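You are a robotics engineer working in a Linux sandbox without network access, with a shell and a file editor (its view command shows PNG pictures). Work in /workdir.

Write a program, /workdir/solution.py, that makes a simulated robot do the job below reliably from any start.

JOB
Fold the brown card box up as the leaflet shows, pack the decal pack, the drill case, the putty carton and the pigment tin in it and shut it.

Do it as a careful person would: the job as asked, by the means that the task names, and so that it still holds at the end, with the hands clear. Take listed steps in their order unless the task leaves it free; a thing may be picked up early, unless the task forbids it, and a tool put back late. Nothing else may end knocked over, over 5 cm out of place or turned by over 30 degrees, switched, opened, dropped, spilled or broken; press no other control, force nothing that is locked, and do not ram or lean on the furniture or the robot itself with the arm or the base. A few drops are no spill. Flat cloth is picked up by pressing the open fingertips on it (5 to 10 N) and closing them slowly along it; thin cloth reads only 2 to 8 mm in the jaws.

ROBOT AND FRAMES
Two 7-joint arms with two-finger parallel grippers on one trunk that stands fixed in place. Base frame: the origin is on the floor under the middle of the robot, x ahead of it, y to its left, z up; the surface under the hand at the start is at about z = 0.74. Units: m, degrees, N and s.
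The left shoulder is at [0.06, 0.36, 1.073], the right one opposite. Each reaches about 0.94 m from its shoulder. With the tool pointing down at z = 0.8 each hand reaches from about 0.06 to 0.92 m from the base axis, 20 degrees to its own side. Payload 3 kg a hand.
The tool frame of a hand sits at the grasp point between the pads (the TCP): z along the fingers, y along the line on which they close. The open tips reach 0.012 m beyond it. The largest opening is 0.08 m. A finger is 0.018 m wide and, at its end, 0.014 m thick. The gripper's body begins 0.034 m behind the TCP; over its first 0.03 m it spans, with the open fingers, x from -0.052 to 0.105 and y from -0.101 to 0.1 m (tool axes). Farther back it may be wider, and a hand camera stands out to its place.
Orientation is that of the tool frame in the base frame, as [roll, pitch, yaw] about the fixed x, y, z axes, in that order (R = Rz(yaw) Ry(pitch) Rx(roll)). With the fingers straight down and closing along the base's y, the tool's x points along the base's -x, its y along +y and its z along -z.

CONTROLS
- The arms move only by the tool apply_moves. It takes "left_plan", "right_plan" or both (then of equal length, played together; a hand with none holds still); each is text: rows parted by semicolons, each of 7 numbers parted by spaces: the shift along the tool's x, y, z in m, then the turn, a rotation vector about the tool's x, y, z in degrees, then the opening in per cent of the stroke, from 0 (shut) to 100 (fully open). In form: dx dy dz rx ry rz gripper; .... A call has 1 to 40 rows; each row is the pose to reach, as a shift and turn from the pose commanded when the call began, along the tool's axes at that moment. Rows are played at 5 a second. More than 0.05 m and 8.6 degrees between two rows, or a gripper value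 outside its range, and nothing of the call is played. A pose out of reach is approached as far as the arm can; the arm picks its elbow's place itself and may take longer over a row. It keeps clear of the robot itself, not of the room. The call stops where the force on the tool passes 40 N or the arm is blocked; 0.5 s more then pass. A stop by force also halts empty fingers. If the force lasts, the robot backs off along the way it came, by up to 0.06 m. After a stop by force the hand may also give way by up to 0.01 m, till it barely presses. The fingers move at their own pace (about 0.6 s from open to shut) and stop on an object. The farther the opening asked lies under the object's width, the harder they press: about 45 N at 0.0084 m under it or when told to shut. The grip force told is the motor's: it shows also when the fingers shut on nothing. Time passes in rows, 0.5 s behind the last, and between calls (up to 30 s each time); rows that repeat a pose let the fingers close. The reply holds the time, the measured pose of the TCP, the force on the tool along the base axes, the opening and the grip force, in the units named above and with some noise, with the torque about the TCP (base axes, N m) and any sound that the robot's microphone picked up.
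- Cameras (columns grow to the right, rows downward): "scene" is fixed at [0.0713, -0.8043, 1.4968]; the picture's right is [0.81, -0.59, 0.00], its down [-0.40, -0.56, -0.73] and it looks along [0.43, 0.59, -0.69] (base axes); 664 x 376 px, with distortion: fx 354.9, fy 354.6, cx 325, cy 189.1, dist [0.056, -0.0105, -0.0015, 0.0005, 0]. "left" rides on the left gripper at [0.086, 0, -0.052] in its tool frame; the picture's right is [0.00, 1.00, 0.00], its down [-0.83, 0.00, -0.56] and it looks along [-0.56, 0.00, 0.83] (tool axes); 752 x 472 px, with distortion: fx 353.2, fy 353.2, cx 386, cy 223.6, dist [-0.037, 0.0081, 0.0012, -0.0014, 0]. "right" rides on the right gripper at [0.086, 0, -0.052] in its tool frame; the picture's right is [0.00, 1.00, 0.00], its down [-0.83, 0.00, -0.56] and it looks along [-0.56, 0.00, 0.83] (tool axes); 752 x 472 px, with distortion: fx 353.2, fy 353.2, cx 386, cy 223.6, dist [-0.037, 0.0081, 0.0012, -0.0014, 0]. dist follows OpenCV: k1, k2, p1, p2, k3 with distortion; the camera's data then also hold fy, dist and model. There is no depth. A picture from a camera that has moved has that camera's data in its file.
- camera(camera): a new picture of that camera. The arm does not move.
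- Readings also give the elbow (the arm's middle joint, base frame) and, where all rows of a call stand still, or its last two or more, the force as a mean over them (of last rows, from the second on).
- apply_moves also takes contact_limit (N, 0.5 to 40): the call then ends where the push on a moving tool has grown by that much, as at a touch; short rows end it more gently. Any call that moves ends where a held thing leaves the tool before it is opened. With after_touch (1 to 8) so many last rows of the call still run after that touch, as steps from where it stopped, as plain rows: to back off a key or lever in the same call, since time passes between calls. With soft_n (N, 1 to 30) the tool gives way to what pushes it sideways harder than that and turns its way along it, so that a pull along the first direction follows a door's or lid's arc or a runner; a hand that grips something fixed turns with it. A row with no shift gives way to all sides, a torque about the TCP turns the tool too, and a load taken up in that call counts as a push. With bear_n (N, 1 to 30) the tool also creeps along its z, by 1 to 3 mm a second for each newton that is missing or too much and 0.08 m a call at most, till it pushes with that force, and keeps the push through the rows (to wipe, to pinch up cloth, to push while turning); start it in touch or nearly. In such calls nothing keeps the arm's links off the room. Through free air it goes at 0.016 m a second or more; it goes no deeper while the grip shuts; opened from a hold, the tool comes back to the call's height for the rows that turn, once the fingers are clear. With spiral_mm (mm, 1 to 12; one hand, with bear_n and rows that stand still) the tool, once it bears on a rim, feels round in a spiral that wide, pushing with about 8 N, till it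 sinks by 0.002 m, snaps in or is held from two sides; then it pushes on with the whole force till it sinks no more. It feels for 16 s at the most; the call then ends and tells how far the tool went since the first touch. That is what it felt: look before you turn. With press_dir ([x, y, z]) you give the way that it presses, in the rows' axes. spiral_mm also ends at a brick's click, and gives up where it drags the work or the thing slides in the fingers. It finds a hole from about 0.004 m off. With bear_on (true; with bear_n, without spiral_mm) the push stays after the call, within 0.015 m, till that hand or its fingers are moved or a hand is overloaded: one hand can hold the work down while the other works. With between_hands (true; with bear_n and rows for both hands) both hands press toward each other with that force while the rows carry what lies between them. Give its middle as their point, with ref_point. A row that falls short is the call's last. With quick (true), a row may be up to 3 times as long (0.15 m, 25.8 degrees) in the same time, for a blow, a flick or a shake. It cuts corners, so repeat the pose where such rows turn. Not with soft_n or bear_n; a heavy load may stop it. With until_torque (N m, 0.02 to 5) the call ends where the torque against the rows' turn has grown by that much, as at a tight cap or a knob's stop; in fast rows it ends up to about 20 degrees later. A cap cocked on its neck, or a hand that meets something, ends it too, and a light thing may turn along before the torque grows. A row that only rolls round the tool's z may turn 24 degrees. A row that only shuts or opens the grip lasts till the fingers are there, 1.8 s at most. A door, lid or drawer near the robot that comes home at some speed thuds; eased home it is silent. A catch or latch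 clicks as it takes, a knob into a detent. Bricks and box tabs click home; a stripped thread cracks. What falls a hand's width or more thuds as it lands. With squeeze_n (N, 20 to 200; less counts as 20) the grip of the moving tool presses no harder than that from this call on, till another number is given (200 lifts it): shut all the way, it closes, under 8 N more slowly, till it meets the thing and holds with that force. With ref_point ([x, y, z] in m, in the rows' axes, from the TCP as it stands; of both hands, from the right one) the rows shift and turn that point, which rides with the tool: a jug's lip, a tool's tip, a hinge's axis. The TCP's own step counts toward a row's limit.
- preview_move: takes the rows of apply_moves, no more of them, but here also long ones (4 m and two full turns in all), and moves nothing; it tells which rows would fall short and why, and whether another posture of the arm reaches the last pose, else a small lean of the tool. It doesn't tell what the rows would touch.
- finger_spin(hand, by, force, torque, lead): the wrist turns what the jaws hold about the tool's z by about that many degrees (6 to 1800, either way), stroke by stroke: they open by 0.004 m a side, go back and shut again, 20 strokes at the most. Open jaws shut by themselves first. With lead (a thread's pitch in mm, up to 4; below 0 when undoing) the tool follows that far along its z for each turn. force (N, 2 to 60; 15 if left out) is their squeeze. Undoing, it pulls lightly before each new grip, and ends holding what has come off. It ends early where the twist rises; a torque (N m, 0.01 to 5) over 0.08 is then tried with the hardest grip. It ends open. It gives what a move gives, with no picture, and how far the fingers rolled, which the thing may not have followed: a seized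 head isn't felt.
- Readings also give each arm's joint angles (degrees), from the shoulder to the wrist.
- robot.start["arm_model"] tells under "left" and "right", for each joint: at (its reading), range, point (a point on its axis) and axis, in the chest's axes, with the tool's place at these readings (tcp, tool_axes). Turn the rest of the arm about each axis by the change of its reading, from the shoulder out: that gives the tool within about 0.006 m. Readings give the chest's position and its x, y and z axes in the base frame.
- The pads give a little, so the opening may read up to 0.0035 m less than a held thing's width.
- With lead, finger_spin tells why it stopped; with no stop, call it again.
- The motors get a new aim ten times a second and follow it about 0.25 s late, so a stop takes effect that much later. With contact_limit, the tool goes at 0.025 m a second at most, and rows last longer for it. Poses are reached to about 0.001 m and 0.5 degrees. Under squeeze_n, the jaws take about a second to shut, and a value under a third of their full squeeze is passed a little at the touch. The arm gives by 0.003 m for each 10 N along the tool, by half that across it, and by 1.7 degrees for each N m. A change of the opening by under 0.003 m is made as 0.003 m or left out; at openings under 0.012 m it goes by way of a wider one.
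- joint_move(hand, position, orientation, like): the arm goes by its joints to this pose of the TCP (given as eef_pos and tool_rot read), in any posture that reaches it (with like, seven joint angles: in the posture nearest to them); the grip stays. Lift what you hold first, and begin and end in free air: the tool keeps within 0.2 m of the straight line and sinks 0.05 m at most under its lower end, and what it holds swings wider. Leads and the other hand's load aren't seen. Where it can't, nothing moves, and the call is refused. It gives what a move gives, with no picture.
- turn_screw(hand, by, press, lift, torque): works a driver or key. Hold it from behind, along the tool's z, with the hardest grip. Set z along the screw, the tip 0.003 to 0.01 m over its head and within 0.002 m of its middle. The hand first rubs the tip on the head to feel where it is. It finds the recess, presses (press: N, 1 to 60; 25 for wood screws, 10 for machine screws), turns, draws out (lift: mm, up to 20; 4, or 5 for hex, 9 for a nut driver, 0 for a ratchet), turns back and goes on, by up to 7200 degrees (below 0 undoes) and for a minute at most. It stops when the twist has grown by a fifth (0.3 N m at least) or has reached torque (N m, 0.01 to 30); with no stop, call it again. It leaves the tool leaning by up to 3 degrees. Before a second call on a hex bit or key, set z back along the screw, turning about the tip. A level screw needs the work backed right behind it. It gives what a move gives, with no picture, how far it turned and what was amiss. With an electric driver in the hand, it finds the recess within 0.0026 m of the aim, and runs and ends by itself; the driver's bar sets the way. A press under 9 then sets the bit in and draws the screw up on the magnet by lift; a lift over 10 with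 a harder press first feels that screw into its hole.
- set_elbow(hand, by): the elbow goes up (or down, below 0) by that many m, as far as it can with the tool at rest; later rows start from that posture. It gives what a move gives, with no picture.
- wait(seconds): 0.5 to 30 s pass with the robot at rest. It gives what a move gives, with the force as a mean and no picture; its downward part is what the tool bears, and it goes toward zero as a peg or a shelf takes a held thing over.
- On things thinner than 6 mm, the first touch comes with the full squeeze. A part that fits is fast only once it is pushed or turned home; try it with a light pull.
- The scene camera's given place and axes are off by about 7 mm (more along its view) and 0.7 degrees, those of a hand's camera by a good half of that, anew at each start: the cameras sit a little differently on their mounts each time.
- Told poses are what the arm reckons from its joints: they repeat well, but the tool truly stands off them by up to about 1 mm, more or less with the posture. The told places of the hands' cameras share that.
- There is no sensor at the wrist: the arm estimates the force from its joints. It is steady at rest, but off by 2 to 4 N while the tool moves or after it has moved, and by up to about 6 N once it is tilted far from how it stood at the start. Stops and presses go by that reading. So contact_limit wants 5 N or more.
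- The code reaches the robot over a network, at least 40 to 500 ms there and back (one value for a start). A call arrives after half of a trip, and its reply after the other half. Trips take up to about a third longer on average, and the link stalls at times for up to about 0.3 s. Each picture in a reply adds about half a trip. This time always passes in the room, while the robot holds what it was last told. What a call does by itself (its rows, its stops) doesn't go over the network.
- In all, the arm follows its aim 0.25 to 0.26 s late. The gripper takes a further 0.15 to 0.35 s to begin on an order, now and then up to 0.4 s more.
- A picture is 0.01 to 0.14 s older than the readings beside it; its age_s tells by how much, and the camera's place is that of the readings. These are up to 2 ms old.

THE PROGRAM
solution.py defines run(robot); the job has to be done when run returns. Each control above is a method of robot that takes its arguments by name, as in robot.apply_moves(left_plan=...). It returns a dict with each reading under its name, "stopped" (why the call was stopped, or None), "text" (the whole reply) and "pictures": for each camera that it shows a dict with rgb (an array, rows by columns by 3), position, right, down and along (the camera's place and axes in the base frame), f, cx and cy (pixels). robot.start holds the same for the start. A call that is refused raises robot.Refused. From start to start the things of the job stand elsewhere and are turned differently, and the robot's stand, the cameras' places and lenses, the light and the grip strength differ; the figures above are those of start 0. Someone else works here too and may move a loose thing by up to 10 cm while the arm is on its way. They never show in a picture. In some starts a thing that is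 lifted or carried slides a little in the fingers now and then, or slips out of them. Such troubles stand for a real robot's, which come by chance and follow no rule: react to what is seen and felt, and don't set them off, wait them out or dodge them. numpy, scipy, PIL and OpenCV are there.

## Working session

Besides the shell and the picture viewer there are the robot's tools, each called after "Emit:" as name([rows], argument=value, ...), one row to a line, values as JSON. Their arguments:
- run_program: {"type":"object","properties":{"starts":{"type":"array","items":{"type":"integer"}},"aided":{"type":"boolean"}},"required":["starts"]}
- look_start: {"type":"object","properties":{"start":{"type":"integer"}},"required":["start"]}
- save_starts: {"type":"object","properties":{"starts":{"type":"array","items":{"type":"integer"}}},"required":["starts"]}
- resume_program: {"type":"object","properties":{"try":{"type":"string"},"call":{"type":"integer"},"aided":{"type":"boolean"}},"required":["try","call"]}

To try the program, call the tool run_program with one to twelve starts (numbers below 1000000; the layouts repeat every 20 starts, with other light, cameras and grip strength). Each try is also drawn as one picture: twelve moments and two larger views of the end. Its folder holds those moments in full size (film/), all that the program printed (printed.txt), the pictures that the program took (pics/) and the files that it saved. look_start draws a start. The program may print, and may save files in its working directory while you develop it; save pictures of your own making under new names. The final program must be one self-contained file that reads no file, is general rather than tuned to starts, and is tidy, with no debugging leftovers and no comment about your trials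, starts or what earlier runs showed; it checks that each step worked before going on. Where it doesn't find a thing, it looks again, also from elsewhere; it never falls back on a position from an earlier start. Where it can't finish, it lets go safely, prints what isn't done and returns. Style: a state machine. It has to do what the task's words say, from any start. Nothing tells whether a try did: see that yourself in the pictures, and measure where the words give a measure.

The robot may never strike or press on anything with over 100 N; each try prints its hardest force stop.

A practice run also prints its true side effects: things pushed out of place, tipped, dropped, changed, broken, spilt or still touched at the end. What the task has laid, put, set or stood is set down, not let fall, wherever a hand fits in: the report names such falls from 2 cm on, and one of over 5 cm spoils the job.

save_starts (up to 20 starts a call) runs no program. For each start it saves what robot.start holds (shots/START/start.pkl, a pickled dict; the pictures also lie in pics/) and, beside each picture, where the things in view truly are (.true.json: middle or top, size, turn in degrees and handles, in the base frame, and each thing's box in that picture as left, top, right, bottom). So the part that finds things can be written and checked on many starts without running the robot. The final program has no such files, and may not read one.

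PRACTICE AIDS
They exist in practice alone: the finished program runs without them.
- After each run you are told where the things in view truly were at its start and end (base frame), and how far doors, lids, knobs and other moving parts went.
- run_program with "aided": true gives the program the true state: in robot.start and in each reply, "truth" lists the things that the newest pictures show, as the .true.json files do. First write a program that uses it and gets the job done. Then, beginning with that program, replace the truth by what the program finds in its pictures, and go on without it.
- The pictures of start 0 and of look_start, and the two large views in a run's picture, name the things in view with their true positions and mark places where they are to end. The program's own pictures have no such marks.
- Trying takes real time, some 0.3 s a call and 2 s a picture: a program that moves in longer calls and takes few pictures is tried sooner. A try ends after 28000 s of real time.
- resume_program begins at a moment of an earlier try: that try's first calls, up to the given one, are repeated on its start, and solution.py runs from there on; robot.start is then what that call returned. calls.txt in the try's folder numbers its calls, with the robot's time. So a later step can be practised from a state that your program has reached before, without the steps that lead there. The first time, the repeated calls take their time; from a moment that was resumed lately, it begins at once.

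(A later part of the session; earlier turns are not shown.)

Emit:
run_program(starts=[168,169,170,171,172,173])

```text
start 168: the program ran to its end; ended at 535 s after 238 calls; force stops 0; side effects: none; picture: runs/108_start168/film.png
truly, at the start (base frame, m): brown card box middle [0.523, -0.211, 0.741], turned -160.0 degrees; decal pack middle [0.538, 0.168, 0.756], turned -95.0 degrees; brown card box inside top [0.524, -0.213, 0.743], turned -160.0 degrees; drill case middle [0.473, 0.129, 0.756], turned -86.0 degrees; putty carton middle [0.606, 0.156, 0.757], turned -88.0 degrees; pigment tin middle [0.419, 0.195, 0.757], turned -91.0 degrees; brown card box left side middle [0.634, -0.171, 0.741], turned to -0.0 degrees (shut 90.0, open 0.0); folded blue t-shirt middle [0.737, 0.391, 0.771], turned -89.0 degrees; brown card box left front ear middle [0.6, -0.079, 0.741], turned to -0.0 degrees (shut 90.0, open 0.0); brown card box front wall middle [0.489, -0.119, 0.741], turned to -0.0 degrees (shut 90.0, open 0.0); brown card box wall top middle [0.479, -0.091, 0.741], turned to -0.0 degrees (shut 90.0, open 0.0); box leaflet middle [0.831, -0.121, 0.873], turned -77.0 degrees; brown card box left back ear middle [0.667, -0.262, 0.741], turned to 0.0 degrees (shut 90.0, open 0.0); folded blue t-shirt middle [0.747, 0.395, 0.75], turned -91.0 degrees; brown card box inner wall middle [0.468, -0.064, 0.741], turned to -0.0 degrees (shut 90.0, open 0.0); brown card box back wall middle [0.557, -0.304, 0.741], turned to -0.0 degrees (shut 90.0, open 0.0)
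truly, at the end (base frame, m): brown card box middle [0.545, -0.176, 0.741], turned -177.0 degrees; brown card box wall top middle [0.541, -0.108, 0.795], turned to 90.3 degrees (shut 90.0, open 0.0); brown card box lid middle [0.545, -0.183, 0.791], turned to 94.7 degrees (shut 90.0, open 0.0); brown card box inner wall middle [0.541, -0.111, 0.768], turned to 89.0 degrees (shut 90.0, open 0.0); brown card box front wall middle [0.541, -0.104, 0.768], turned to 89.5 degrees (shut 90.0, open 0.0); brown card box lid flap middle [0.541, -0.116, 0.766], turned to 85.1 degrees (shut 90.0, open 0.0); brown card box right front ear middle [0.479, -0.111, 0.768], turned to 89.6 degrees (shut 90.0, open 0.0); brown card box left lid wing middle [0.629, -0.175, 0.771], turned to 99.0 degrees (shut 90.0, open 0.0); brown card box right lid wing middle [0.461, -0.186, 0.771], turned to 98.7 degrees (shut 90.0, open 0.0); brown card box left side middle [0.636, -0.17, 0.768], turned to 89.7 degrees (shut 90.0, open 0.0); brown card box right side middle [0.453, -0.181, 0.768], turned to 89.7 degrees (shut 90.0, open 0.0); brown card box back wall middle [0.549, -0.248, 0.768], turned to 88.2 degrees (shut 90.0, open 0.0); brown card box right back ear middle [0.487, -0.248, 0.768], turned to 89.5 degrees (shut 90.0, open 0.0); box leaflet middle [0.831, -0.121, 0.873], turned -77.0 degrees; supplies board middle [0.514, 0.158, 0.744], turned -91.0 degrees
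truly, parts that move: brown card box left side turns from 90 (shut) to 0 (open) degrees: -0 at the start, -0 to 149.6 on the way, 89.7 at the end; brown card box left front ear turns from 90 (shut) to 0 (open) degrees: -0 at the start, -31.7 to 163.4 on the way, 89.6 at the end; brown card box front wall turns from 90 (shut) to 0 (open) degrees: -0 at the start, -0.1 to 90.7 on the way, 89.5 at the end; brown card box wall top turns from 90 (shut) to 0 (open) degrees: -0 at the start, -0.7 to 90.7 on the way, 90.3 at the end; brown card box left back ear turns from 90 (shut) to 0 (open) degrees: 0 at the start, -32.1 to 163 on the way, 89.5 at the end; brown card box inner wall turns from 90 (shut) to 0 (open) degrees: -0 at the start, -0 to 104.2 on the way, 89 at the end; brown card box back wall turns from 90 (shut) to 0 (open) degrees: -0 at the start, -0.4 to 90.6 on the way, 88.2 at the end; brown card box right back ear turns from 90 (shut) to 0 (open) degrees: 0 at the start, -39 to 163.1 on the way, 89.5 at the end
The box is folded, packed and shut.

start 169: the program ran to its end; ended at 686 s after 260 calls; force stops 0; side effects: none; picture: runs/108_start169/film.png
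truly, at the start (base frame, m): brown card box middle [0.402, -0.03, 0.741], turned -156.0 degrees; decal pack middle [0.448, 0.274, 0.756], turned 166.0 degrees; brown card box inside top [0.402, -0.032, 0.743], turned -156.0 degrees; drill case middle [0.42, 0.345, 0.756], turned 175.0 degrees; putty carton middle [0.426, 0.209, 0.757], turned 173.0 degrees; pigment tin middle [0.494, 0.387, 0.757], turned 170.0 degrees; supplies board middle [0.442, 0.3, 0.744], turned 170.0 degrees; folded blue t-shirt middle [0.687, 0.49, 0.771], turned -89.0 degrees; brown card box left side middle [0.509, 0.018, 0.741], turned to -0.0 degrees (shut 90.0, open 0.0); brown card box left back ear middle [0.549, -0.071, 0.741], turned to 0.0 degrees (shut 90.0, open 0.0); box leaflet middle [0.745, -0.15, 0.873], turned -99.0 degrees; folded blue t-shirt middle [0.697, 0.494, 0.75], turned -91.0 degrees; brown card box left front ear middle [0.469, 0.107, 0.741], turned to -0.0 degrees (shut 90.0, open 0.0); brown card box back wall middle [0.442, -0.12, 0.741], turned to -0.0 degrees (shut 90.0, open 0.0); brown card box left lid wing middle [0.579, -0.164, 0.741], turned to 0.0 degrees (shut 90.0, open 0.0); brown card box front wall middle [0.361, 0.06, 0.741], turned to -0.0 degrees (shut 90.0, open 0.0)
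truly, at the end (base frame, m): brown card box middle [0.464, -0.203, 0.741], turned 179.0 degrees; brown card box wall top middle [0.465, -0.135, 0.794], turned to 91.2 degrees (shut 90.0, open 0.0); brown card box lid middle [0.464, -0.21, 0.791], turned to 94.5 degrees (shut 90.0, open 0.0); brown card box inner wall middle [0.465, -0.139, 0.768], turned to 88.1 degrees (shut 90.0, open 0.0); brown card box front wall middle [0.465, -0.132, 0.768], turned to 89.5 degrees (shut 90.0, open 0.0); brown card box lid flap middle [0.465, -0.143, 0.766], turned to 85.2 degrees (shut 90.0, open 0.0); brown card box right front ear middle [0.402, -0.134, 0.768], turned to 89.6 degrees (shut 90.0, open 0.0); brown card box left lid wing middle [0.547, -0.209, 0.772], turned to 99.9 degrees (shut 90.0, open 0.0); brown card box right lid wing middle [0.38, -0.207, 0.772], turned to 99.7 degrees (shut 90.0, open 0.0); brown card box left side middle [0.556, -0.204, 0.768], turned to 89.7 degrees (shut 90.0, open 0.0); brown card box right side middle [0.372, -0.203, 0.768], turned to 89.7 degrees (shut 90.0, open 0.0); brown card box back wall middle [0.463, -0.276, 0.768], turned to 88.2 degrees (shut 90.0, open 0.0); brown card box right back ear middle [0.401, -0.271, 0.768], turned to 89.5 degrees (shut 90.0, open 0.0); box leaflet middle [0.745, -0.15, 0.873], turned -99.0 degrees
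truly, parts that move: brown card box left side turns from 90 (shut) to 0 (open) degrees: -0 at the start, -0 to 149.6 on the way, 89.7 at the end; brown card box left back ear turns from 90 (shut) to 0 (open) degrees: 0 at the start, -32.4 to 162.6 on the way, 89.5 at the end; brown card box left front ear turns from 90 (shut) to 0 (open) degrees: -0 at the start, -32 to 163.8 on the way, 89.6 at the end; brown card box back wall turns from 90 (shut) to 0 (open) degrees: -0 at the start, -0.5 to 90.6 on the way, 88.2 at the end; brown card box left lid wing turns from 90 (shut) to 0 (open) degrees: 0 at the start, 0 to 172 on the way, 99.9 at the end; brown card box front wall turns from 90 (shut) to 0 (open) degrees: -0 at the start, -0.2 to 90.8 on the way, 89.5 at the end; brown card box inner wall turns from 90 (shut) to 0 (open) degrees: -0 at the start, -0 to 102.7 on the way, 88.1 at the end; brown card box wall top turns from 90 (shut) to 0 (open) degrees: -0 at the start, -0.7 to 91.2 on the way, 91.2 at the end
The box is folded, packed and shut.

start 170: the program ran to its end; ended at 576 s after 238 calls; force stops 0; side effects: none; picture: runs/108_start170/film.png
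truly, at the start (base frame, m): brown card box middle [0.436, -0.178, 0.741], turned -178.0 degrees; decal pack middle [0.627, 0.169, 0.756], turned -97.0 degrees; brown card box inside top [0.436, -0.18, 0.743], turned -178.0 degrees; drill case middle [0.561, 0.133, 0.756], turned -88.0 degrees; putty carton middle [0.694, 0.156, 0.757], turned -90.0 degrees; pigment tin middle [0.509, 0.2, 0.757], turned -93.0 degrees; supplies board middle [0.603, 0.161, 0.744], turned -93.0 degrees; brown card box left back ear middle [0.556, -0.273, 0.741], turned to 0.0 degrees (shut 90.0, open 0.0); brown card box left side middle [0.554, -0.175, 0.741], turned to -0.0 degrees (shut 90.0, open 0.0); brown card box left lid wing middle [0.548, -0.37, 0.741], turned to 0.0 degrees (shut 90.0, open 0.0); box leaflet middle [0.872, -0.152, 0.873], turned -97.0 degrees; folded blue t-shirt middle [0.737, 0.391, 0.771], turned -89.0 degrees; brown card box left front ear middle [0.551, -0.078, 0.741], turned to -0.0 degrees (shut 90.0, open 0.0); brown card box back wall middle [0.438, -0.277, 0.741], turned to -0.0 degrees (shut 90.0, open 0.0); folded blue t-shirt middle [0.747, 0.395, 0.75], turned -91.0 degrees; brown card box lid middle [0.441, -0.37, 0.741], turned to 0.0 degrees (shut 90.0, open 0.0)
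truly, at the end (base frame, m): brown card box middle [0.546, -0.182, 0.741], turned -177.0 degrees; brown card box wall top middle [0.542, -0.113, 0.794], turned to 90.8 degrees (shut 90.0, open 0.0); brown card box lid middle [0.546, -0.189, 0.791], turned to 94.9 degrees (shut 90.0, open 0.0); brown card box inner wall middle [0.542, -0.117, 0.768], turned to 88.4 degrees (shut 90.0, open 0.0); brown card box front wall middle [0.542, -0.11, 0.768], turned to 89.5 degrees (shut 90.0, open 0.0); brown card box lid flap middle [0.543, -0.122, 0.766], turned to 84.9 degrees (shut 90.0, open 0.0); brown card box right front ear middle [0.48, -0.116, 0.768], turned to 89.6 degrees (shut 90.0, open 0.0); brown card box right lid wing middle [0.462, -0.191, 0.771], turned to 99.3 degrees (shut 90.0, open 0.0); brown card box left lid wing middle [0.629, -0.182, 0.771], turned to 99.3 degrees (shut 90.0, open 0.0); brown card box right side middle [0.454, -0.186, 0.768], turned to 89.8 degrees (shut 90.0, open 0.0); brown card box left side middle [0.637, -0.177, 0.768], turned to 89.7 degrees (shut 90.0, open 0.0); brown card box back wall middle [0.549, -0.254, 0.768], turned to 87.9 degrees (shut 90.0, open 0.0); box leaflet middle [0.872, -0.152, 0.873], turned -97.0 degrees; supplies board middle [0.603, 0.161, 0.744], turned -93.0 degrees
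truly, parts that move: brown card box left back ear turns from 90 (shut) to 0 (open) degrees: 0 at the start, -30.1 to 172 on the way, 89.5 at the end; brown card box left side turns from 90 (shut) to 0 (open) degrees: -0 at the start, -0 to 149.1 on the way, 89.7 at the end; brown card box left lid wing turns from 90 (shut) to 0 (open) degrees: 0 at the start, 0 to 172 on the way, 99.3 at the end; brown card box left front ear turns from 90 (shut) to 0 (open) degrees: -0 at the start, -29.8 to 162.3 on the way, 89.6 at the end; brown card box back wall turns from 90 (shut) to 0 (open) degrees: -0 at the start, -0.4 to 90.6 on the way, 87.9 at the end; brown card box lid turns from 90 (shut) to 0 (open) degrees: 0 at the start, -0.9 to 94.9 on the way, 94.9 at the end; brown card box inner wall turns from 90 (shut) to 0 (open) degrees: 0 at the start, 0 to 108.9 on the way, 88.4 at the end; brown card box wall top turns from 90 (shut) to 0 (open) degrees: -0 at the start, -0.6 to 90.9 on the way, 90.8 at the end
The box is folded, packed and shut.

start 171: the program ran to its end; ended at 665 s after 308 calls; force stops 0; side effects: none; picture: runs/108_start171/film.png
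truly, at the start (base frame, m): brown card box middle [0.358, -0.06, 0.741], turned -176.0 degrees; decal pack middle [0.447, 0.24, 0.756], turned 70.0 degrees; brown card box inside top [0.359, -0.061, 0.743], turned -176.0 degrees; drill case middle [0.52, 0.26, 0.756], turned 79.0 degrees; putty carton middle [0.385, 0.269, 0.757], turned 77.0 degrees; pigment tin middle [0.554, 0.182, 0.757], turned 74.0 degrees; brown card box left side middle [0.476, -0.052, 0.741], turned to -0.0 degrees (shut 90.0, open 0.0); brown card box left front ear middle [0.47, 0.045, 0.741], turned to -0.0 degrees (shut 90.0, open 0.0); box leaflet middle [0.778, -0.102, 0.873], turned -95.0 degrees; brown card box left back ear middle [0.483, -0.149, 0.741], turned to 0.0 degrees (shut 90.0, open 0.0); brown card box front wall middle [0.352, 0.038, 0.741], turned to -0.0 degrees (shut 90.0, open 0.0); supplies board middle [0.473, 0.243, 0.744], turned 74.0 degrees; brown card box wall top middle [0.35, 0.068, 0.741], turned to -0.0 degrees (shut 90.0, open 0.0); brown card box back wall middle [0.365, -0.158, 0.741], turned to -0.0 degrees (shut 90.0, open 0.0); brown card box left lid wing middle [0.478, -0.247, 0.741], turned to 0.0 degrees (shut 90.0, open 0.0); brown card box inner wall middle [0.348, 0.097, 0.741], turned to -0.0 degrees (shut 90.0, open 0.0)
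truly, at the end (base frame, m): brown card box middle [0.545, -0.184, 0.741], turned -176.0 degrees; brown card box wall top middle [0.541, -0.116, 0.795], turned to 89.6 degrees (shut 90.0, open 0.0); brown card box lid middle [0.546, -0.191, 0.791], turned to 95.0 degrees (shut 90.0, open 0.0); brown card box inner wall middle [0.541, -0.12, 0.768], turned to 89.7 degrees (shut 90.0, open 0.0); brown card box front wall middle [0.541, -0.113, 0.768], turned to 89.5 degrees (shut 90.0, open 0.0); brown card box lid flap middle [0.541, -0.124, 0.766], turned to 84.8 degrees (shut 90.0, open 0.0); brown card box right front ear middle [0.479, -0.12, 0.768], turned to 89.6 degrees (shut 90.0, open 0.0); brown card box left lid wing middle [0.629, -0.184, 0.771], turned to 98.7 degrees (shut 90.0, open 0.0); brown card box right lid wing middle [0.462, -0.194, 0.771], turned to 98.6 degrees (shut 90.0, open 0.0); brown card box left side middle [0.637, -0.179, 0.768], turned to 89.7 degrees (shut 90.0, open 0.0); brown card box right side middle [0.454, -0.19, 0.768], turned to 89.7 degrees (shut 90.0, open 0.0); brown card box back wall middle [0.55, -0.257, 0.768], turned to 87.8 degrees (shut 90.0, open 0.0); brown card box right back ear middle [0.487, -0.257, 0.768], turned to 89.5 degrees (shut 90.0, open 0.0); box leaflet middle [0.778, -0.102, 0.873], turned -95.0 degrees; supplies board middle [0.473, 0.243, 0.744], turned 74.0 degrees
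truly, parts that move: brown card box left side turns from 90 (shut) to 0 (open) degrees: -0 at the start, -0 to 148.9 on the way, 89.7 at the end; brown card box left front ear turns from 90 (shut) to 0 (open) degrees: -0 at the start, -29.1 to 163.5 on the way, 89.6 at the end; brown card box left back ear turns from 90 (shut) to 0 (open) degrees: 0 at the start, -29.5 to 163.9 on the way, 89.5 at the end; brown card box front wall turns from 90 (shut) to 0 (open) degrees: -0 at the start, -0.4 to 90.8 on the way, 89.5 at the end; brown card box wall top turns from 90 (shut) to 0 (open) degrees: -0 at the start, -0.7 to 89.6 on the way, 89.6 at the end; brown card box back wall turns from 90 (shut) to 0 (open) degrees: -0 at the start, -0.2 to 90.6 on the way, 87.8 at the end; brown card box left lid wing turns from 90 (shut) to 0 (open) degrees: 0 at the start, 0 to 172 on the way, 98.7 at the end; brown card box inner wall turns from 90 (shut) to 0 (open) degrees: -0 at the start, -0.1 to 104 on the way, 89.7 at the end
fold: a move ended early (out of reach)
fold: a move ended early (out of reach)
put: a move ended early (stopped in row 5 (left hand): the held thing left the tool)
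pick: nothing of the right width is in the fingers
The box is folded, packed and shut.

start 172: the program ran to its end; ended at 512 s after 237 calls; force stops 0; side effects: none; picture: runs/108_start172/film.png
truly, at the start (base frame, m): brown card box middle [0.593, -0.223, 0.741], turned 163.0 degrees; decal pack middle [0.582, 0.203, 0.756], turned -7.0 degrees; brown card box inside top [0.593, -0.224, 0.743], turned 163.0 degrees; drill case middle [0.619, 0.137, 0.756], turned 2.0 degrees; putty carton middle [0.596, 0.271, 0.757], turned 0.0 degrees; pigment tin middle [0.551, 0.086, 0.757], turned -3.0 degrees; brown card box right side middle [0.48, -0.188, 0.741], turned to -0.0 degrees (shut 90.0, open 0.0); brown card box right front ear middle [0.509, -0.095, 0.741], turned to -0.0 degrees (shut 90.0, open 0.0); brown card box right back ear middle [0.452, -0.282, 0.741], turned to 0.0 degrees (shut 90.0, open 0.0); brown card box front wall middle [0.622, -0.128, 0.741], turned to -0.0 degrees (shut 90.0, open 0.0); brown card box wall top middle [0.631, -0.1, 0.741], turned to -0.0 degrees (shut 90.0, open 0.0); brown card box back wall middle [0.565, -0.317, 0.741], turned to -0.0 degrees (shut 90.0, open 0.0); brown card box inner wall middle [0.639, -0.072, 0.741], turned to -0.0 degrees (shut 90.0, open 0.0); brown card box right lid wing middle [0.435, -0.378, 0.741], turned to 0.0 degrees (shut 90.0, open 0.0); brown card box left side middle [0.707, -0.257, 0.741], turned to -0.0 degrees (shut 90.0, open 0.0); brown card box lid middle [0.538, -0.406, 0.741], turned to 0.0 degrees (shut 90.0, open 0.0)
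truly, at the end (base frame, m): brown card box middle [0.536, -0.194, 0.741], turned -177.0 degrees; brown card box wall top middle [0.532, -0.126, 0.795], turned to 89.9 degrees (shut 90.0, open 0.0); brown card box lid middle [0.537, -0.201, 0.791], turned to 94.6 degrees (shut 90.0, open 0.0); brown card box inner wall middle [0.533, -0.13, 0.768], turned to 89.4 degrees (shut 90.0, open 0.0); brown card box front wall middle [0.532, -0.123, 0.768], turned to 89.5 degrees (shut 90.0, open 0.0); brown card box lid flap middle [0.533, -0.134, 0.766], turned to 85.0 degrees (shut 90.0, open 0.0); brown card box right front ear middle [0.47, -0.129, 0.768], turned to 89.6 degrees (shut 90.0, open 0.0); brown card box left lid wing middle [0.62, -0.194, 0.772], turned to 98.6 degrees (shut 90.0, open 0.0); brown card box right lid wing middle [0.453, -0.204, 0.772], turned to 98.5 degrees (shut 90.0, open 0.0); brown card box left side middle [0.628, -0.189, 0.768], turned to 89.7 degrees (shut 90.0, open 0.0); brown card box right side middle [0.445, -0.199, 0.768], turned to 89.7 degrees (shut 90.0, open 0.0); brown card box back wall middle [0.54, -0.267, 0.768], turned to 88.0 degrees (shut 90.0, open 0.0); brown card box right back ear middle [0.478, -0.266, 0.768], turned to 89.5 degrees (shut 90.0, open 0.0); box leaflet middle [0.879, -0.108, 0.873], turned -73.0 degrees; supplies board middle [0.591, 0.179, 0.744], turned -3.0 degrees
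truly, parts that move: brown card box right side turns from 90 (shut) to 0 (open) degrees: -0 at the start, -0 to 151.4 on the way, 89.7 at the end; brown card box right front ear turns from 90 (shut) to 0 (open) degrees: -0 at the start, -38.4 to 164.2 on the way, 89.6 at the end; brown card box right back ear turns from 90 (shut) to 0 (open) degrees: 0 at the start, -38.8 to 165.5 on the way, 89.5 at the end; brown card box front wall turns from 90 (shut) to 0 (open) degrees: -0 at the start, -0.1 to 91.3 on the way, 89.5 at the end; brown card box wall top turns from 90 (shut) to 0 (open) degrees: -0 at the start, -0.7 to 90 on the way, 89.9 at the end; brown card box back wall turns from 90 (shut) to 0 (open) degrees: -0 at the start, -0.3 to 90.6 on the way, 88 at the end; brown card box inner wall turns from 90 (shut) to 0 (open) degrees: -0 at the start, -0 to 101.9 on the way, 89.4 at the end; brown card box right lid wing turns from 90 (shut) to 0 (open) degrees: 0 at the start, 0 to 172 on the way, 98.5 at the end
The box is folded, packed and shut.

start 173: the program ran to its end; ended at 565 s after 255 calls; force stops 0; side effects: none; picture: runs/108_start173/film.png
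truly, at the start (base frame, m): brown card box middle [0.528, -0.108, 0.741], turned -175.0 degrees; decal pack middle [0.511, 0.216, 0.756], turned -90.0 degrees; brown card box inside top [0.528, -0.109, 0.743], turned -175.0 degrees; drill case middle [0.45, 0.171, 0.756], turned -81.0 degrees; putty carton middle [0.58, 0.211, 0.757], turned -83.0 degrees; pigment tin middle [0.391, 0.232, 0.757], turned -86.0 degrees; brown card box left back ear middle [0.653, -0.196, 0.741], turned to 0.0 degrees (shut 90.0, open 0.0); brown card box left side middle [0.646, -0.098, 0.741], turned to -0.0 degrees (shut 90.0, open 0.0); brown card box back wall middle [0.536, -0.206, 0.741], turned to -0.0 degrees (shut 90.0, open 0.0); brown card box left lid wing middle [0.65, -0.293, 0.741], turned to 0.0 degrees (shut 90.0, open 0.0); brown card box lid middle [0.543, -0.298, 0.741], turned to 0.0 degrees (shut 90.0, open 0.0); brown card box left front ear middle [0.638, -0.001, 0.741], turned to -0.0 degrees (shut 90.0, open 0.0); box leaflet middle [0.838, -0.029, 0.873], turned -86.0 degrees; brown card box front wall middle [0.52, -0.01, 0.741], turned to -0.0 degrees (shut 90.0, open 0.0); brown card box right back ear middle [0.418, -0.214, 0.741], turned to 0.0 degrees (shut 90.0, open 0.0); brown card box right side middle [0.41, -0.117, 0.741], turned to -0.0 degrees (shut 90.0, open 0.0)
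truly, at the end (base frame, m): brown card box middle [0.533, -0.114, 0.741], turned 168.0 degrees; brown card box wall top middle [0.547, -0.046, 0.794], turned to 90.8 degrees (shut 90.0, open 0.0); brown card box lid middle [0.532, -0.12, 0.791], turned to 94.9 degrees (shut 90.0, open 0.0); brown card box inner wall middle [0.546, -0.05, 0.768], turned to 89.2 degrees (shut 90.0, open 0.0); brown card box front wall middle [0.547, -0.043, 0.768], turned to 89.5 degrees (shut 90.0, open 0.0); brown card box lid flap middle [0.545, -0.054, 0.766], turned to 83.9 degrees (shut 90.0, open 0.0); brown card box right front ear middle [0.486, -0.034, 0.768], turned to 89.6 degrees (shut 90.0, open 0.0); brown card box left lid wing middle [0.614, -0.135, 0.771], turned to 98.7 degrees (shut 90.0, open 0.0); brown card box right lid wing middle [0.45, -0.102, 0.771], turned to 98.7 degrees (shut 90.0, open 0.0); brown card box left side middle [0.623, -0.132, 0.768], turned to 89.7 degrees (shut 90.0, open 0.0); brown card box right side middle [0.443, -0.095, 0.768], turned to 89.7 degrees (shut 90.0, open 0.0); brown card box back wall middle [0.519, -0.185, 0.768], turned to 87.8 degrees (shut 90.0, open 0.0); brown card box right back ear middle [0.458, -0.168, 0.768], turned to 89.7 degrees (shut 90.0, open 0.0); box leaflet middle [0.838, -0.029, 0.873], turned -86.0 degrees; supplies board middle [0.488, 0.204, 0.744], turned -86.0 degrees
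truly, parts that move: brown card box left back ear turns from 90 (shut) to 0 (open) degrees: 0 at the start, -29 to 163.3 on the way, 89.7 at the end; brown card box left side turns from 90 (shut) to 0 (open) degrees: -0 at the start, -0 to 148.8 on the way, 89.7 at the end; brown card box back wall turns from 90 (shut) to 0 (open) degrees: -0 at the start, -0.2 to 90.6 on the way, 87.8 at the end; brown card box left lid wing turns from 90 (shut) to 0 (open) degrees: 0 at the start, 0 to 172 on the way, 98.7 at the end; brown card box lid turns from 90 (shut) to 0 (open) degrees: 0 at the start, -1.1 to 94.9 on the way, 94.9 at the end; brown card box left front ear turns from 90 (shut) to 0 (open) degrees: -0 at the start, -28.7 to 163 on the way, 89.6 at the end; brown card box front wall turns from 90 (shut) to 0 (open) degrees: -0 at the start, -0.1 to 90.8 on the way, 89.5 at the end; brown card box right back ear turns from 90 (shut) to 0 (open) degrees: 0 at the start, -42.2 to 163.2 on the way, 89.7 at the end
The box is folded, packed and shut.
```

Emit:
run_program(starts=[174,175,176,177,178,179])

```text
start 174: the program ran to its end; ended at 562 s after 258 calls; force stops 0; side effects: none; picture: runs/109_start174/film.png
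truly, at the start (base frame, m): brown card box middle [0.549, -0.284, 0.741], turned -169.0 degrees; decal pack middle [0.499, 0.182, 0.756], turned 14.0 degrees; brown card box inside top [0.549, -0.285, 0.743], turned -169.0 degrees; drill case middle [0.557, 0.134, 0.756], turned 23.0 degrees; putty carton middle [0.487, 0.25, 0.757], turned 21.0 degrees; pigment tin middle [0.513, 0.061, 0.757], turned 18.0 degrees; brown card box right side middle [0.433, -0.306, 0.741], turned to -0.0 degrees (shut 90.0, open 0.0); brown card box front wall middle [0.53, -0.187, 0.741], turned to -0.0 degrees (shut 90.0, open 0.0); brown card box back wall middle [0.568, -0.38, 0.741], turned to -0.0 degrees (shut 90.0, open 0.0); brown card box right front ear middle [0.415, -0.21, 0.741], turned to -0.0 degrees (shut 90.0, open 0.0); brown card box wall top middle [0.525, -0.158, 0.741], turned to -0.0 degrees (shut 90.0, open 0.0); brown card box right back ear middle [0.452, -0.402, 0.741], turned to 0.0 degrees (shut 90.0, open 0.0); brown card box inner wall middle [0.519, -0.129, 0.741], turned to -0.0 degrees (shut 90.0, open 0.0); brown card box left side middle [0.665, -0.261, 0.741], turned to -0.0 degrees (shut 90.0, open 0.0); brown card box left front ear middle [0.647, -0.166, 0.741], turned to -0.0 degrees (shut 90.0, open 0.0); brown card box left back ear middle [0.683, -0.357, 0.741], turned to 0.0 degrees (shut 90.0, open 0.0)
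truly, at the end (base frame, m): brown card box middle [0.501, -0.164, 0.741], turned -180.0 degrees; brown card box wall top middle [0.501, -0.096, 0.794], turned to 91.2 degrees (shut 90.0, open 0.0); brown card box lid middle [0.501, -0.171, 0.791], turned to 94.9 degrees (shut 90.0, open 0.0); brown card box inner wall middle [0.501, -0.1, 0.768], turned to 88.2 degrees (shut 90.0, open 0.0); brown card box front wall middle [0.501, -0.093, 0.768], turned to 89.5 degrees (shut 90.0, open 0.0); brown card box lid flap middle [0.501, -0.104, 0.766], turned to 84.7 degrees (shut 90.0, open 0.0); brown card box right front ear middle [0.439, -0.096, 0.768], turned to 89.6 degrees (shut 90.0, open 0.0); brown card box right lid wing middle [0.417, -0.169, 0.771], turned to 98.9 degrees (shut 90.0, open 0.0); brown card box left lid wing middle [0.585, -0.169, 0.771], turned to 98.7 degrees (shut 90.0, open 0.0); brown card box right side middle [0.409, -0.164, 0.768], turned to 89.7 degrees (shut 90.0, open 0.0); brown card box left side middle [0.592, -0.164, 0.768], turned to 89.7 degrees (shut 90.0, open 0.0); brown card box back wall middle [0.501, -0.237, 0.768], turned to 87.8 degrees (shut 90.0, open 0.0); brown card box right back ear middle [0.439, -0.233, 0.768], turned to 89.5 degrees (shut 90.0, open 0.0); supplies board middle [0.516, 0.162, 0.744], turned 18.0 degrees; box leaflet middle [0.84, -0.247, 0.873], turned -97.0 degrees
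truly, parts that move: brown card box right side turns from 90 (shut) to 0 (open) degrees: -0 at the start, -0 to 153.5 on the way, 89.7 at the end; brown card box front wall turns from 90 (shut) to 0 (open) degrees: -0 at the start, -0.2 to 90.9 on the way, 89.5 at the end; brown card box back wall turns from 90 (shut) to 0 (open) degrees: -0 at the start, -0.5 to 90.6 on the way, 87.8 at the end; brown card box right front ear turns from 90 (shut) to 0 (open) degrees: -0 at the start, -46.4 to 162.5 on the way, 89.6 at the end; brown card box wall top turns from 90 (shut) to 0 (open) degrees: -0 at the start, -0.7 to 91.2 on the way, 91.2 at the end; brown card box right back ear turns from 90 (shut) to 0 (open) degrees: 0 at the start, -46.7 to 163.7 on the way, 89.5 at the end; brown card box inner wall turns from 90 (shut) to 0 (open) degrees: -0 at the start, -0 to 102.9 on the way, 88.2 at the end; brown card box left side turns from 90 (shut) to 0 (open) degrees: -0 at the start, -0 to 149.6 on the way, 89.7 at the end
put: a move ended early (stopped in row 3 (left hand): the held thing left the tool)
The box is folded, packed and shut.

start 175: the program ran to its end; ended at 604 s after 260 calls; force stops 0; side effects: none; picture: runs/109_start175/film.png
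truly, at the start (base frame, m): brown card box middle [0.457, -0.275, 0.741], turned 172.0 degrees; decal pack middle [0.478, 0.102, 0.756], turned -94.0 degrees; brown card box inside top [0.457, -0.277, 0.743], turned 172.0 degrees; drill case middle [0.414, 0.062, 0.756], turned -85.0 degrees; putty carton middle [0.546, 0.092, 0.757], turned -87.0 degrees; pigment tin middle [0.359, 0.127, 0.757], turned -90.0 degrees; brown card box back wall middle [0.444, -0.373, 0.741], turned to -0.0 degrees (shut 90.0, open 0.0); brown card box left side middle [0.574, -0.291, 0.741], turned to -0.0 degrees (shut 90.0, open 0.0); brown card box left back ear middle [0.561, -0.388, 0.741], turned to 0.0 degrees (shut 90.0, open 0.0); brown card box front wall middle [0.471, -0.178, 0.741], turned to -0.0 degrees (shut 90.0, open 0.0); brown card box left front ear middle [0.587, -0.195, 0.741], turned to -0.0 degrees (shut 90.0, open 0.0); brown card box right side middle [0.34, -0.259, 0.741], turned to -0.0 degrees (shut 90.0, open 0.0); brown card box wall top middle [0.475, -0.148, 0.741], turned to -0.0 degrees (shut 90.0, open 0.0); supplies board middle [0.454, 0.092, 0.744], turned -90.0 degrees; brown card box right back ear middle [0.327, -0.356, 0.741], turned to 0.0 degrees (shut 90.0, open 0.0); brown card box lid middle [0.431, -0.465, 0.741], turned to 0.0 degrees (shut 90.0, open 0.0)
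truly, at the end (base frame, m): brown card box middle [0.499, -0.235, 0.741], turned -171.0 degrees; brown card box wall top middle [0.489, -0.167, 0.795], turned to 90.4 degrees (shut 90.0, open 0.0); brown card box lid middle [0.5, -0.241, 0.791], turned to 94.3 degrees (shut 90.0, open 0.0); brown card box inner wall middle [0.489, -0.171, 0.768], turned to 88.9 degrees (shut 90.0, open 0.0); brown card box front wall middle [0.488, -0.164, 0.768], turned to 89.5 degrees (shut 90.0, open 0.0); brown card box lid flap middle [0.49, -0.175, 0.766], turned to 85.6 degrees (shut 90.0, open 0.0); brown card box right front ear middle [0.427, -0.176, 0.768], turned to 89.6 degrees (shut 90.0, open 0.0); brown card box right lid wing middle [0.417, -0.251, 0.771], turned to 99.4 degrees (shut 90.0, open 0.0); brown card box left lid wing middle [0.582, -0.226, 0.771], turned to 99.2 degrees (shut 90.0, open 0.0); brown card box right side middle [0.408, -0.248, 0.768], turned to 89.7 degrees (shut 90.0, open 0.0); brown card box left side middle [0.589, -0.221, 0.768], turned to 89.7 degrees (shut 90.0, open 0.0); brown card box back wall middle [0.51, -0.306, 0.768], turned to 88.6 degrees (shut 90.0, open 0.0); brown card box right back ear middle [0.448, -0.312, 0.768], turned to 89.5 degrees (shut 90.0, open 0.0); supplies board middle [0.454, 0.092, 0.744], turned -90.0 degrees; box leaflet middle [0.814, -0.183, 0.873], turned -104.0 degrees
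truly, parts that move: brown card box back wall turns from 90 (shut) to 0 (open) degrees: -0 at the start, -0.1 to 90.6 on the way, 88.6 at the end; brown card box left side turns from 90 (shut) to 0 (open) degrees: -0 at the start, -0 to 148.3 on the way, 89.7 at the end; brown card box left back ear turns from 90 (shut) to 0 (open) degrees: 0 at the start, -27.8 to 165.1 on the way, 89.5 at the end; brown card box front wall turns from 90 (shut) to 0 (open) degrees: -0 at the start, -0.2 to 90.8 on the way, 89.5 at the end; brown card box left front ear turns from 90 (shut) to 0 (open) degrees: -0 at the start, -27.7 to 163.6 on the way, 89.6 at the end; brown card box right side turns from 90 (shut) to 0 (open) degrees: -0 at the start, -0 to 151.6 on the way, 89.7 at the end; brown card box wall top turns from 90 (shut) to 0 (open) degrees: -0 at the start, -0.7 to 90.5 on the way, 90.4 at the end; brown card box right back ear turns from 90 (shut) to 0 (open) degrees: 0 at the start, -39.6 to 162.2 on the way, 89.5 at the end
pick: nothing of the right width is in the fingers
The box is folded, packed and shut.

start 176: the program ran to its end; ended at 579 s after 261 calls; force stops 0; side effects: none; picture: runs/109_start176/film.png
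truly, at the start (base frame, m): brown card box middle [0.445, -0.175, 0.741], turned 152.0 degrees; decal pack middle [0.483, 0.186, 0.756], turned 77.0 degrees; brown card box inside top [0.444, -0.176, 0.743], turned 152.0 degrees; drill case middle [0.553, 0.216, 0.756], turned 86.0 degrees; putty carton middle [0.418, 0.207, 0.757], turned 84.0 degrees; pigment tin middle [0.597, 0.143, 0.757], turned 81.0 degrees; brown card box left front ear middle [0.595, -0.145, 0.741], turned to -0.0 degrees (shut 90.0, open 0.0); folded blue t-shirt middle [0.687, 0.441, 0.771], turned -89.0 degrees; brown card box left side middle [0.549, -0.231, 0.741], turned to -0.0 degrees (shut 90.0, open 0.0); brown card box front wall middle [0.491, -0.088, 0.741], turned to -0.0 degrees (shut 90.0, open 0.0); box leaflet middle [0.799, -0.088, 0.873], turned -86.0 degrees; brown card box wall top middle [0.505, -0.062, 0.741], turned to -0.0 degrees (shut 90.0, open 0.0); folded blue t-shirt middle [0.697, 0.445, 0.75], turned -91.0 degrees; brown card box inner wall middle [0.519, -0.036, 0.741], turned to -0.0 degrees (shut 90.0, open 0.0); supplies board middle [0.509, 0.192, 0.744], turned 81.0 degrees; brown card box left back ear middle [0.503, -0.316, 0.741], turned to 0.0 degrees (shut 90.0, open 0.0)
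truly, at the end (base frame, m): brown card box middle [0.552, -0.145, 0.741], turned -177.0 degrees; brown card box wall top middle [0.548, -0.076, 0.795], turned to 88.2 degrees (shut 90.0, open 0.0); brown card box lid middle [0.552, -0.152, 0.792], turned to 94.7 degrees (shut 90.0, open 0.0); brown card box inner wall middle [0.548, -0.08, 0.769], turned to 91.2 degrees (shut 90.0, open 0.0); brown card box front wall middle [0.547, -0.073, 0.768], turned to 89.5 degrees (shut 90.0, open 0.0); brown card box lid flap middle [0.548, -0.084, 0.767], turned to 84.9 degrees (shut 90.0, open 0.0); brown card box right front ear middle [0.485, -0.08, 0.768], turned to 89.6 degrees (shut 90.0, open 0.0); brown card box left lid wing middle [0.636, -0.144, 0.772], turned to 98.8 degrees (shut 90.0, open 0.0); brown card box right lid wing middle [0.468, -0.154, 0.772], turned to 98.8 degrees (shut 90.0, open 0.0); brown card box left side middle [0.643, -0.139, 0.768], turned to 89.7 degrees (shut 90.0, open 0.0); brown card box right side middle [0.46, -0.15, 0.768], turned to 89.7 degrees (shut 90.0, open 0.0); brown card box back wall middle [0.556, -0.217, 0.768], turned to 87.8 degrees (shut 90.0, open 0.0); brown card box right back ear middle [0.494, -0.217, 0.768], turned to 89.5 degrees (shut 90.0, open 0.0); box leaflet middle [0.799, -0.088, 0.873], turned -86.0 degrees; supplies board middle [0.509, 0.192, 0.744], turned 81.0 degrees
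truly, parts that move: brown card box left front ear turns from 90 (shut) to 0 (open) degrees: -0 at the start, -30 to 162.2 on the way, 89.6 at the end; brown card box left side turns from 90 (shut) to 0 (open) degrees: -0 at the start, -0 to 149.2 on the way, 89.7 at the end; brown card box front wall turns from 90 (shut) to 0 (open) degrees: -0 at the start, -0.2 to 90.9 on the way, 89.5 at the end; brown card box wall top turns from 90 (shut) to 0 (open) degrees: -0 at the start, -0.7 to 88.2 on the way, 88.2 at the end; brown card box inner wall turns from 90 (shut) to 0 (open) degrees: -0 at the start, -0 to 108.2 on the way, 91.2 at the end; brown card box left back ear turns from 90 (shut) to 0 (open) degrees: 0 at the start, -30.4 to 164.3 on the way, 89.5 at the end; brown card box back wall turns from 90 (shut) to 0 (open) degrees: -0 at the start, -0.9 to 90.6 on the way, 87.8 at the end; brown card box left lid wing turns from 90 (shut) to 0 (open) degrees: 0 at the start, 0 to 172 on the way, 98.8 at the end
fold: the edge has slipped off the pad
The box is folded, packed and shut.

start 177: the program ran to its end; ended at 686 s after 273 calls; force stops 1, the hardest at 40 N; side effects: none; picture: runs/109_start177/film.png
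truly, at the start (base frame, m): brown card box middle [0.479, -0.196, 0.741], turned -170.0 degrees; decal pack middle [0.489, 0.17, 0.756], turned -101.0 degrees; brown card box inside top [0.479, -0.198, 0.743], turned -170.0 degrees; drill case middle [0.42, 0.138, 0.756], turned -92.0 degrees; putty carton middle [0.555, 0.152, 0.757], turned -94.0 degrees; pigment tin middle [0.374, 0.21, 0.757], turned -97.0 degrees; box leaflet middle [0.778, -0.129, 0.873], turned -101.0 degrees; brown card box left back ear middle [0.612, -0.272, 0.741], turned to 0.0 degrees (shut 90.0, open 0.0); brown card box left side middle [0.596, -0.176, 0.741], turned to -0.0 degrees (shut 90.0, open 0.0); brown card box left lid wing middle [0.617, -0.37, 0.741], turned to 0.0 degrees (shut 90.0, open 0.0); brown card box back wall middle [0.495, -0.293, 0.741], turned to -0.0 degrees (shut 90.0, open 0.0); brown card box left front ear middle [0.579, -0.08, 0.741], turned to -0.0 degrees (shut 90.0, open 0.0); brown card box lid middle [0.511, -0.385, 0.741], turned to 0.0 degrees (shut 90.0, open 0.0); brown card box front wall middle [0.463, -0.099, 0.741], turned to -0.0 degrees (shut 90.0, open 0.0); folded blue t-shirt middle [0.737, 0.391, 0.771], turned -89.0 degrees; brown card box wall top middle [0.458, -0.07, 0.741], turned to -0.0 degrees (shut 90.0, open 0.0)
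truly, at the end (base frame, m): brown card box middle [0.492, -0.223, 0.741], turned -168.0 degrees; brown card box wall top middle [0.477, -0.156, 0.794], turned to 90.7 degrees (shut 90.0, open 0.0); brown card box lid middle [0.493, -0.23, 0.791], turned to 94.8 degrees (shut 90.0, open 0.0); brown card box inner wall middle [0.478, -0.16, 0.768], turned to 88.6 degrees (shut 90.0, open 0.0); brown card box front wall middle [0.476, -0.153, 0.768], turned to 89.5 degrees (shut 90.0, open 0.0); brown card box lid flap middle [0.479, -0.164, 0.766], turned to 84.9 degrees (shut 90.0, open 0.0); brown card box right front ear middle [0.416, -0.17, 0.768], turned to 89.6 degrees (shut 90.0, open 0.0); brown card box right lid wing middle [0.411, -0.246, 0.772], turned to 99.5 degrees (shut 90.0, open 0.0); brown card box left lid wing middle [0.575, -0.21, 0.772], turned to 99.1 degrees (shut 90.0, open 0.0); brown card box left side middle [0.581, -0.203, 0.768], turned to 89.7 degrees (shut 90.0, open 0.0); brown card box right side middle [0.402, -0.243, 0.768], turned to 89.9 degrees (shut 90.0, open 0.0); brown card box back wall middle [0.507, -0.294, 0.768], turned to 87.8 degrees (shut 90.0, open 0.0); box leaflet middle [0.778, -0.129, 0.873], turned -101.0 degrees; supplies board middle [0.464, 0.163, 0.744], turned -97.0 degrees
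truly, parts that move: brown card box left back ear turns from 90 (shut) to 0 (open) degrees: 0 at the start, -29.1 to 166.7 on the way, 89.5 at the end; brown card box left side turns from 90 (shut) to 0 (open) degrees: -0 at the start, -0 to 148.8 on the way, 89.7 at the end; brown card box left lid wing turns from 90 (shut) to 0 (open) degrees: 0 at the start, 0 to 172 on the way, 99.1 at the end; brown card box back wall turns from 90 (shut) to 0 (open) degrees: -0 at the start, -0.4 to 90.6 on the way, 87.8 at the end; brown card box left front ear turns from 90 (shut) to 0 (open) degrees: -0 at the start, -28.8 to 163.5 on the way, 89.6 at the end; brown card box lid turns from 90 (shut) to 0 (open) degrees: 0 at the start, -1.1 to 94.9 on the way, 94.8 at the end; brown card box front wall turns from 90 (shut) to 0 (open) degrees: -0 at the start, -0.3 to 90.9 on the way, 89.5 at the end; brown card box wall top turns from 90 (shut) to 0 (open) degrees: -0 at the start, -0.7 to 90.8 on the way, 90.7 at the end
fold: the edge has slipped off the pad
fold: a move ended early (stopped in row 5 (right hand): the force on the tool passed its limit at 40 N (the readings are from after the stop))
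The box is folded, packed and shut.

start 178: the program ran to its end; ended at 566 s after 266 calls; force stops 1, the hardest at 40 N; side effects: none; picture: runs/109_start178/film.png
truly, at the start (base frame, m): brown card box middle [0.689, -0.217, 0.741], turned 145.0 degrees; decal pack middle [0.635, 0.142, 0.756], turned 171.0 degrees; brown card box inside top [0.688, -0.219, 0.743], turned 145.0 degrees; drill case middle [0.601, 0.209, 0.756], turned -180.0 degrees; putty carton middle [0.619, 0.075, 0.757], turned 178.0 degrees; pigment tin middle [0.67, 0.258, 0.757], turned 175.0 degrees; brown card box right back ear middle [0.537, -0.229, 0.741], turned to 0.0 degrees (shut 90.0, open 0.0); brown card box right side middle [0.593, -0.149, 0.741], turned to 0.0 degrees (shut 90.0, open 0.0); supplies board middle [0.627, 0.167, 0.744], turned 175.0 degrees; brown card box right lid wing middle [0.49, -0.314, 0.741], turned to 0.0 degrees (shut 90.0, open 0.0); brown card box back wall middle [0.633, -0.297, 0.741], turned to -0.0 degrees (shut 90.0, open 0.0); brown card box right front ear middle [0.649, -0.069, 0.741], turned to -0.0 degrees (shut 90.0, open 0.0); brown card box lid middle [0.579, -0.373, 0.741], turned to -0.0 degrees (shut 90.0, open 0.0); brown card box front wall middle [0.746, -0.137, 0.741], turned to -0.0 degrees (shut 90.0, open 0.0); brown card box wall top middle [0.763, -0.112, 0.741], turned to -0.0 degrees (shut 90.0, open 0.0); brown card box lid flap middle [0.528, -0.446, 0.741], turned to 0.0 degrees (shut 90.0, open 0.0)
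truly, at the end (base frame, m): brown card box middle [0.529, -0.152, 0.741], turned 180.0 degrees; brown card box wall top middle [0.53, -0.083, 0.795], turned to 89.6 degrees (shut 90.0, open 0.0); brown card box lid middle [0.529, -0.158, 0.791], turned to 94.2 degrees (shut 90.0, open 0.0); brown card box inner wall middle [0.53, -0.087, 0.768], turned to 89.9 degrees (shut 90.0, open 0.0); brown card box front wall middle [0.53, -0.08, 0.768], turned to 89.5 degrees (shut 90.0, open 0.0); brown card box lid flap middle [0.53, -0.091, 0.766], turned to 85.4 degrees (shut 90.0, open 0.0); brown card box right front ear middle [0.467, -0.083, 0.768], turned to 89.6 degrees (shut 90.0, open 0.0); brown card box right lid wing middle [0.445, -0.155, 0.772], turned to 98.5 degrees (shut 90.0, open 0.0); brown card box left lid wing middle [0.613, -0.156, 0.772], turned to 98.7 degrees (shut 90.0, open 0.0); brown card box right side middle [0.438, -0.151, 0.768], turned to 89.6 degrees (shut 90.0, open 0.0); brown card box left side middle [0.621, -0.152, 0.768], turned to 89.6 degrees (shut 90.0, open 0.0); brown card box back wall middle [0.529, -0.224, 0.768], turned to 88.4 degrees (shut 90.0, open 0.0); brown card box right back ear middle [0.467, -0.22, 0.768], turned to 89.5 degrees (shut 90.0, open 0.0); supplies board middle [0.627, 0.167, 0.744], turned 175.0 degrees
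truly, parts that move: brown card box right back ear turns from 90 (shut) to 0 (open) degrees: 0 at the start, -31.5 to 162.6 on the way, 89.5 at the end; brown card box right side turns from 90 (shut) to 0 (open) degrees: 0 at the start, 0 to 149.4 on the way, 89.6 at the end; brown card box right lid wing turns from 90 (shut) to 0 (open) degrees: 0 at the start, 0 to 172 on the way, 98.5 at the end; brown card box back wall turns from 90 (shut) to 0 (open) degrees: -0 at the start, -0.4 to 90.6 on the way, 88.4 at the end; brown card box right front ear turns from 90 (shut) to 0 (open) degrees: -0 at the start, -31.2 to 164.1 on the way, 89.6 at the end; brown card box lid turns from 90 (shut) to 0 (open) degrees: -0 at the start, -1.3 to 94.2 on the way, 94.2 at the end; brown card box front wall turns from 90 (shut) to 0 (open) degrees: -0 at the start, -0.2 to 91 on the way, 89.5 at the end; brown card box wall top turns from 90 (shut) to 0 (open) degrees: -0 at the start, -0.9 to 89.6 on the way, 89.6 at the end
fold: a move ended early (stopped in row 2 (right hand): the force on the tool passed its limit at 40 N (the readings are from after the stop))
The box is folded, packed and shut.

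start 179: the program ran to its end; ended at 676 s after 259 calls; force stops 0; side effects: none; picture: runs/109_start179/film.png
truly, at the start (base frame, m): brown card box middle [0.419, -0.207, 0.741], turned 166.0 degrees; decal pack middle [0.433, 0.175, 0.756], turned -7.0 degrees; brown card box inside top [0.419, -0.208, 0.743], turned 166.0 degrees; drill case middle [0.469, 0.109, 0.756], turned 2.0 degrees; putty carton middle [0.446, 0.242, 0.757], turned 0.0 degrees; pigment tin middle [0.401, 0.057, 0.757], turned -3.0 degrees; brown card box left side middle [0.534, -0.236, 0.741], turned to -0.0 degrees (shut 90.0, open 0.0); brown card box back wall middle [0.395, -0.302, 0.741], turned to -0.0 degrees (shut 90.0, open 0.0); brown card box front wall middle [0.443, -0.112, 0.741], turned to -0.0 degrees (shut 90.0, open 0.0); brown card box left back ear middle [0.509, -0.331, 0.741], turned to 0.0 degrees (shut 90.0, open 0.0); brown card box left front ear middle [0.558, -0.142, 0.741], turned to -0.0 degrees (shut 90.0, open 0.0); brown card box wall top middle [0.451, -0.083, 0.741], turned to -0.0 degrees (shut 90.0, open 0.0); brown card box inner wall middle [0.458, -0.054, 0.741], turned to -0.0 degrees (shut 90.0, open 0.0); brown card box right side middle [0.305, -0.177, 0.741], turned to -0.0 degrees (shut 90.0, open 0.0); brown card box right back ear middle [0.281, -0.272, 0.741], turned to 0.0 degrees (shut 90.0, open 0.0); brown card box right front ear middle [0.329, -0.083, 0.741], turned to -0.0 degrees (shut 90.0, open 0.0)
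truly, at the end (base frame, m): brown card box middle [0.5, -0.223, 0.741], turned -172.0 degrees; brown card box wall top middle [0.491, -0.156, 0.794], turned to 91.1 degrees (shut 90.0, open 0.0); brown card box lid middle [0.501, -0.23, 0.791], turned to 94.9 degrees (shut 90.0, open 0.0); brown card box inner wall middle [0.491, -0.159, 0.768], turned to 88.2 degrees (shut 90.0, open 0.0); brown card box front wall middle [0.49, -0.152, 0.768], turned to 89.5 degrees (shut 90.0, open 0.0); brown card box lid flap middle [0.492, -0.164, 0.766], turned to 84.7 degrees (shut 90.0, open 0.0); brown card box right front ear middle [0.429, -0.164, 0.768], turned to 89.6 degrees (shut 90.0, open 0.0); brown card box left lid wing middle [0.583, -0.217, 0.772], turned to 99.6 degrees (shut 90.0, open 0.0); brown card box right lid wing middle [0.418, -0.239, 0.772], turned to 99.9 degrees (shut 90.0, open 0.0); brown card box left side middle [0.591, -0.211, 0.768], turned to 89.7 degrees (shut 90.0, open 0.0); brown card box right side middle [0.409, -0.236, 0.768], turned to 89.8 degrees (shut 90.0, open 0.0); brown card box back wall middle [0.51, -0.295, 0.768], turned to 87.8 degrees (shut 90.0, open 0.0); box leaflet middle [0.834, -0.146, 0.873], turned -83.0 degrees; supplies board middle [0.441, 0.15, 0.744], turned -3.0 degrees
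truly, parts that move: brown card box left side turns from 90 (shut) to 0 (open) degrees: -0 at the start, -0 to 149.8 on the way, 89.7 at the end; brown card box back wall turns from 90 (shut) to 0 (open) degrees: -0 at the start, -0.3 to 90.6 on the way, 87.8 at the end; brown card box front wall turns from 90 (shut) to 0 (open) degrees: -0 at the start, -0.3 to 91.4 on the way, 89.5 at the end; brown card box left back ear turns from 90 (shut) to 0 (open) degrees: 0 at the start, -33 to 164.2 on the way, 89.5 at the end; brown card box left front ear turns from 90 (shut) to 0 (open) degrees: -0 at the start, -32.6 to 164.5 on the way, 89.6 at the end; brown card box wall top turns from 90 (shut) to 0 (open) degrees: -0 at the start, -0.8 to 91.1 on the way, 91.1 at the end; brown card box inner wall turns from 90 (shut) to 0 (open) degrees: -0 at the start, -0.8 to 104.1 on the way, 88.2 at the end; brown card box right side turns from 90 (shut) to 0 (open) degrees: -0 at the start, -0 to 153.7 on the way, 89.8 at the end
fold: the edge has slipped off the pad
The box is folded, packed and shut.
```

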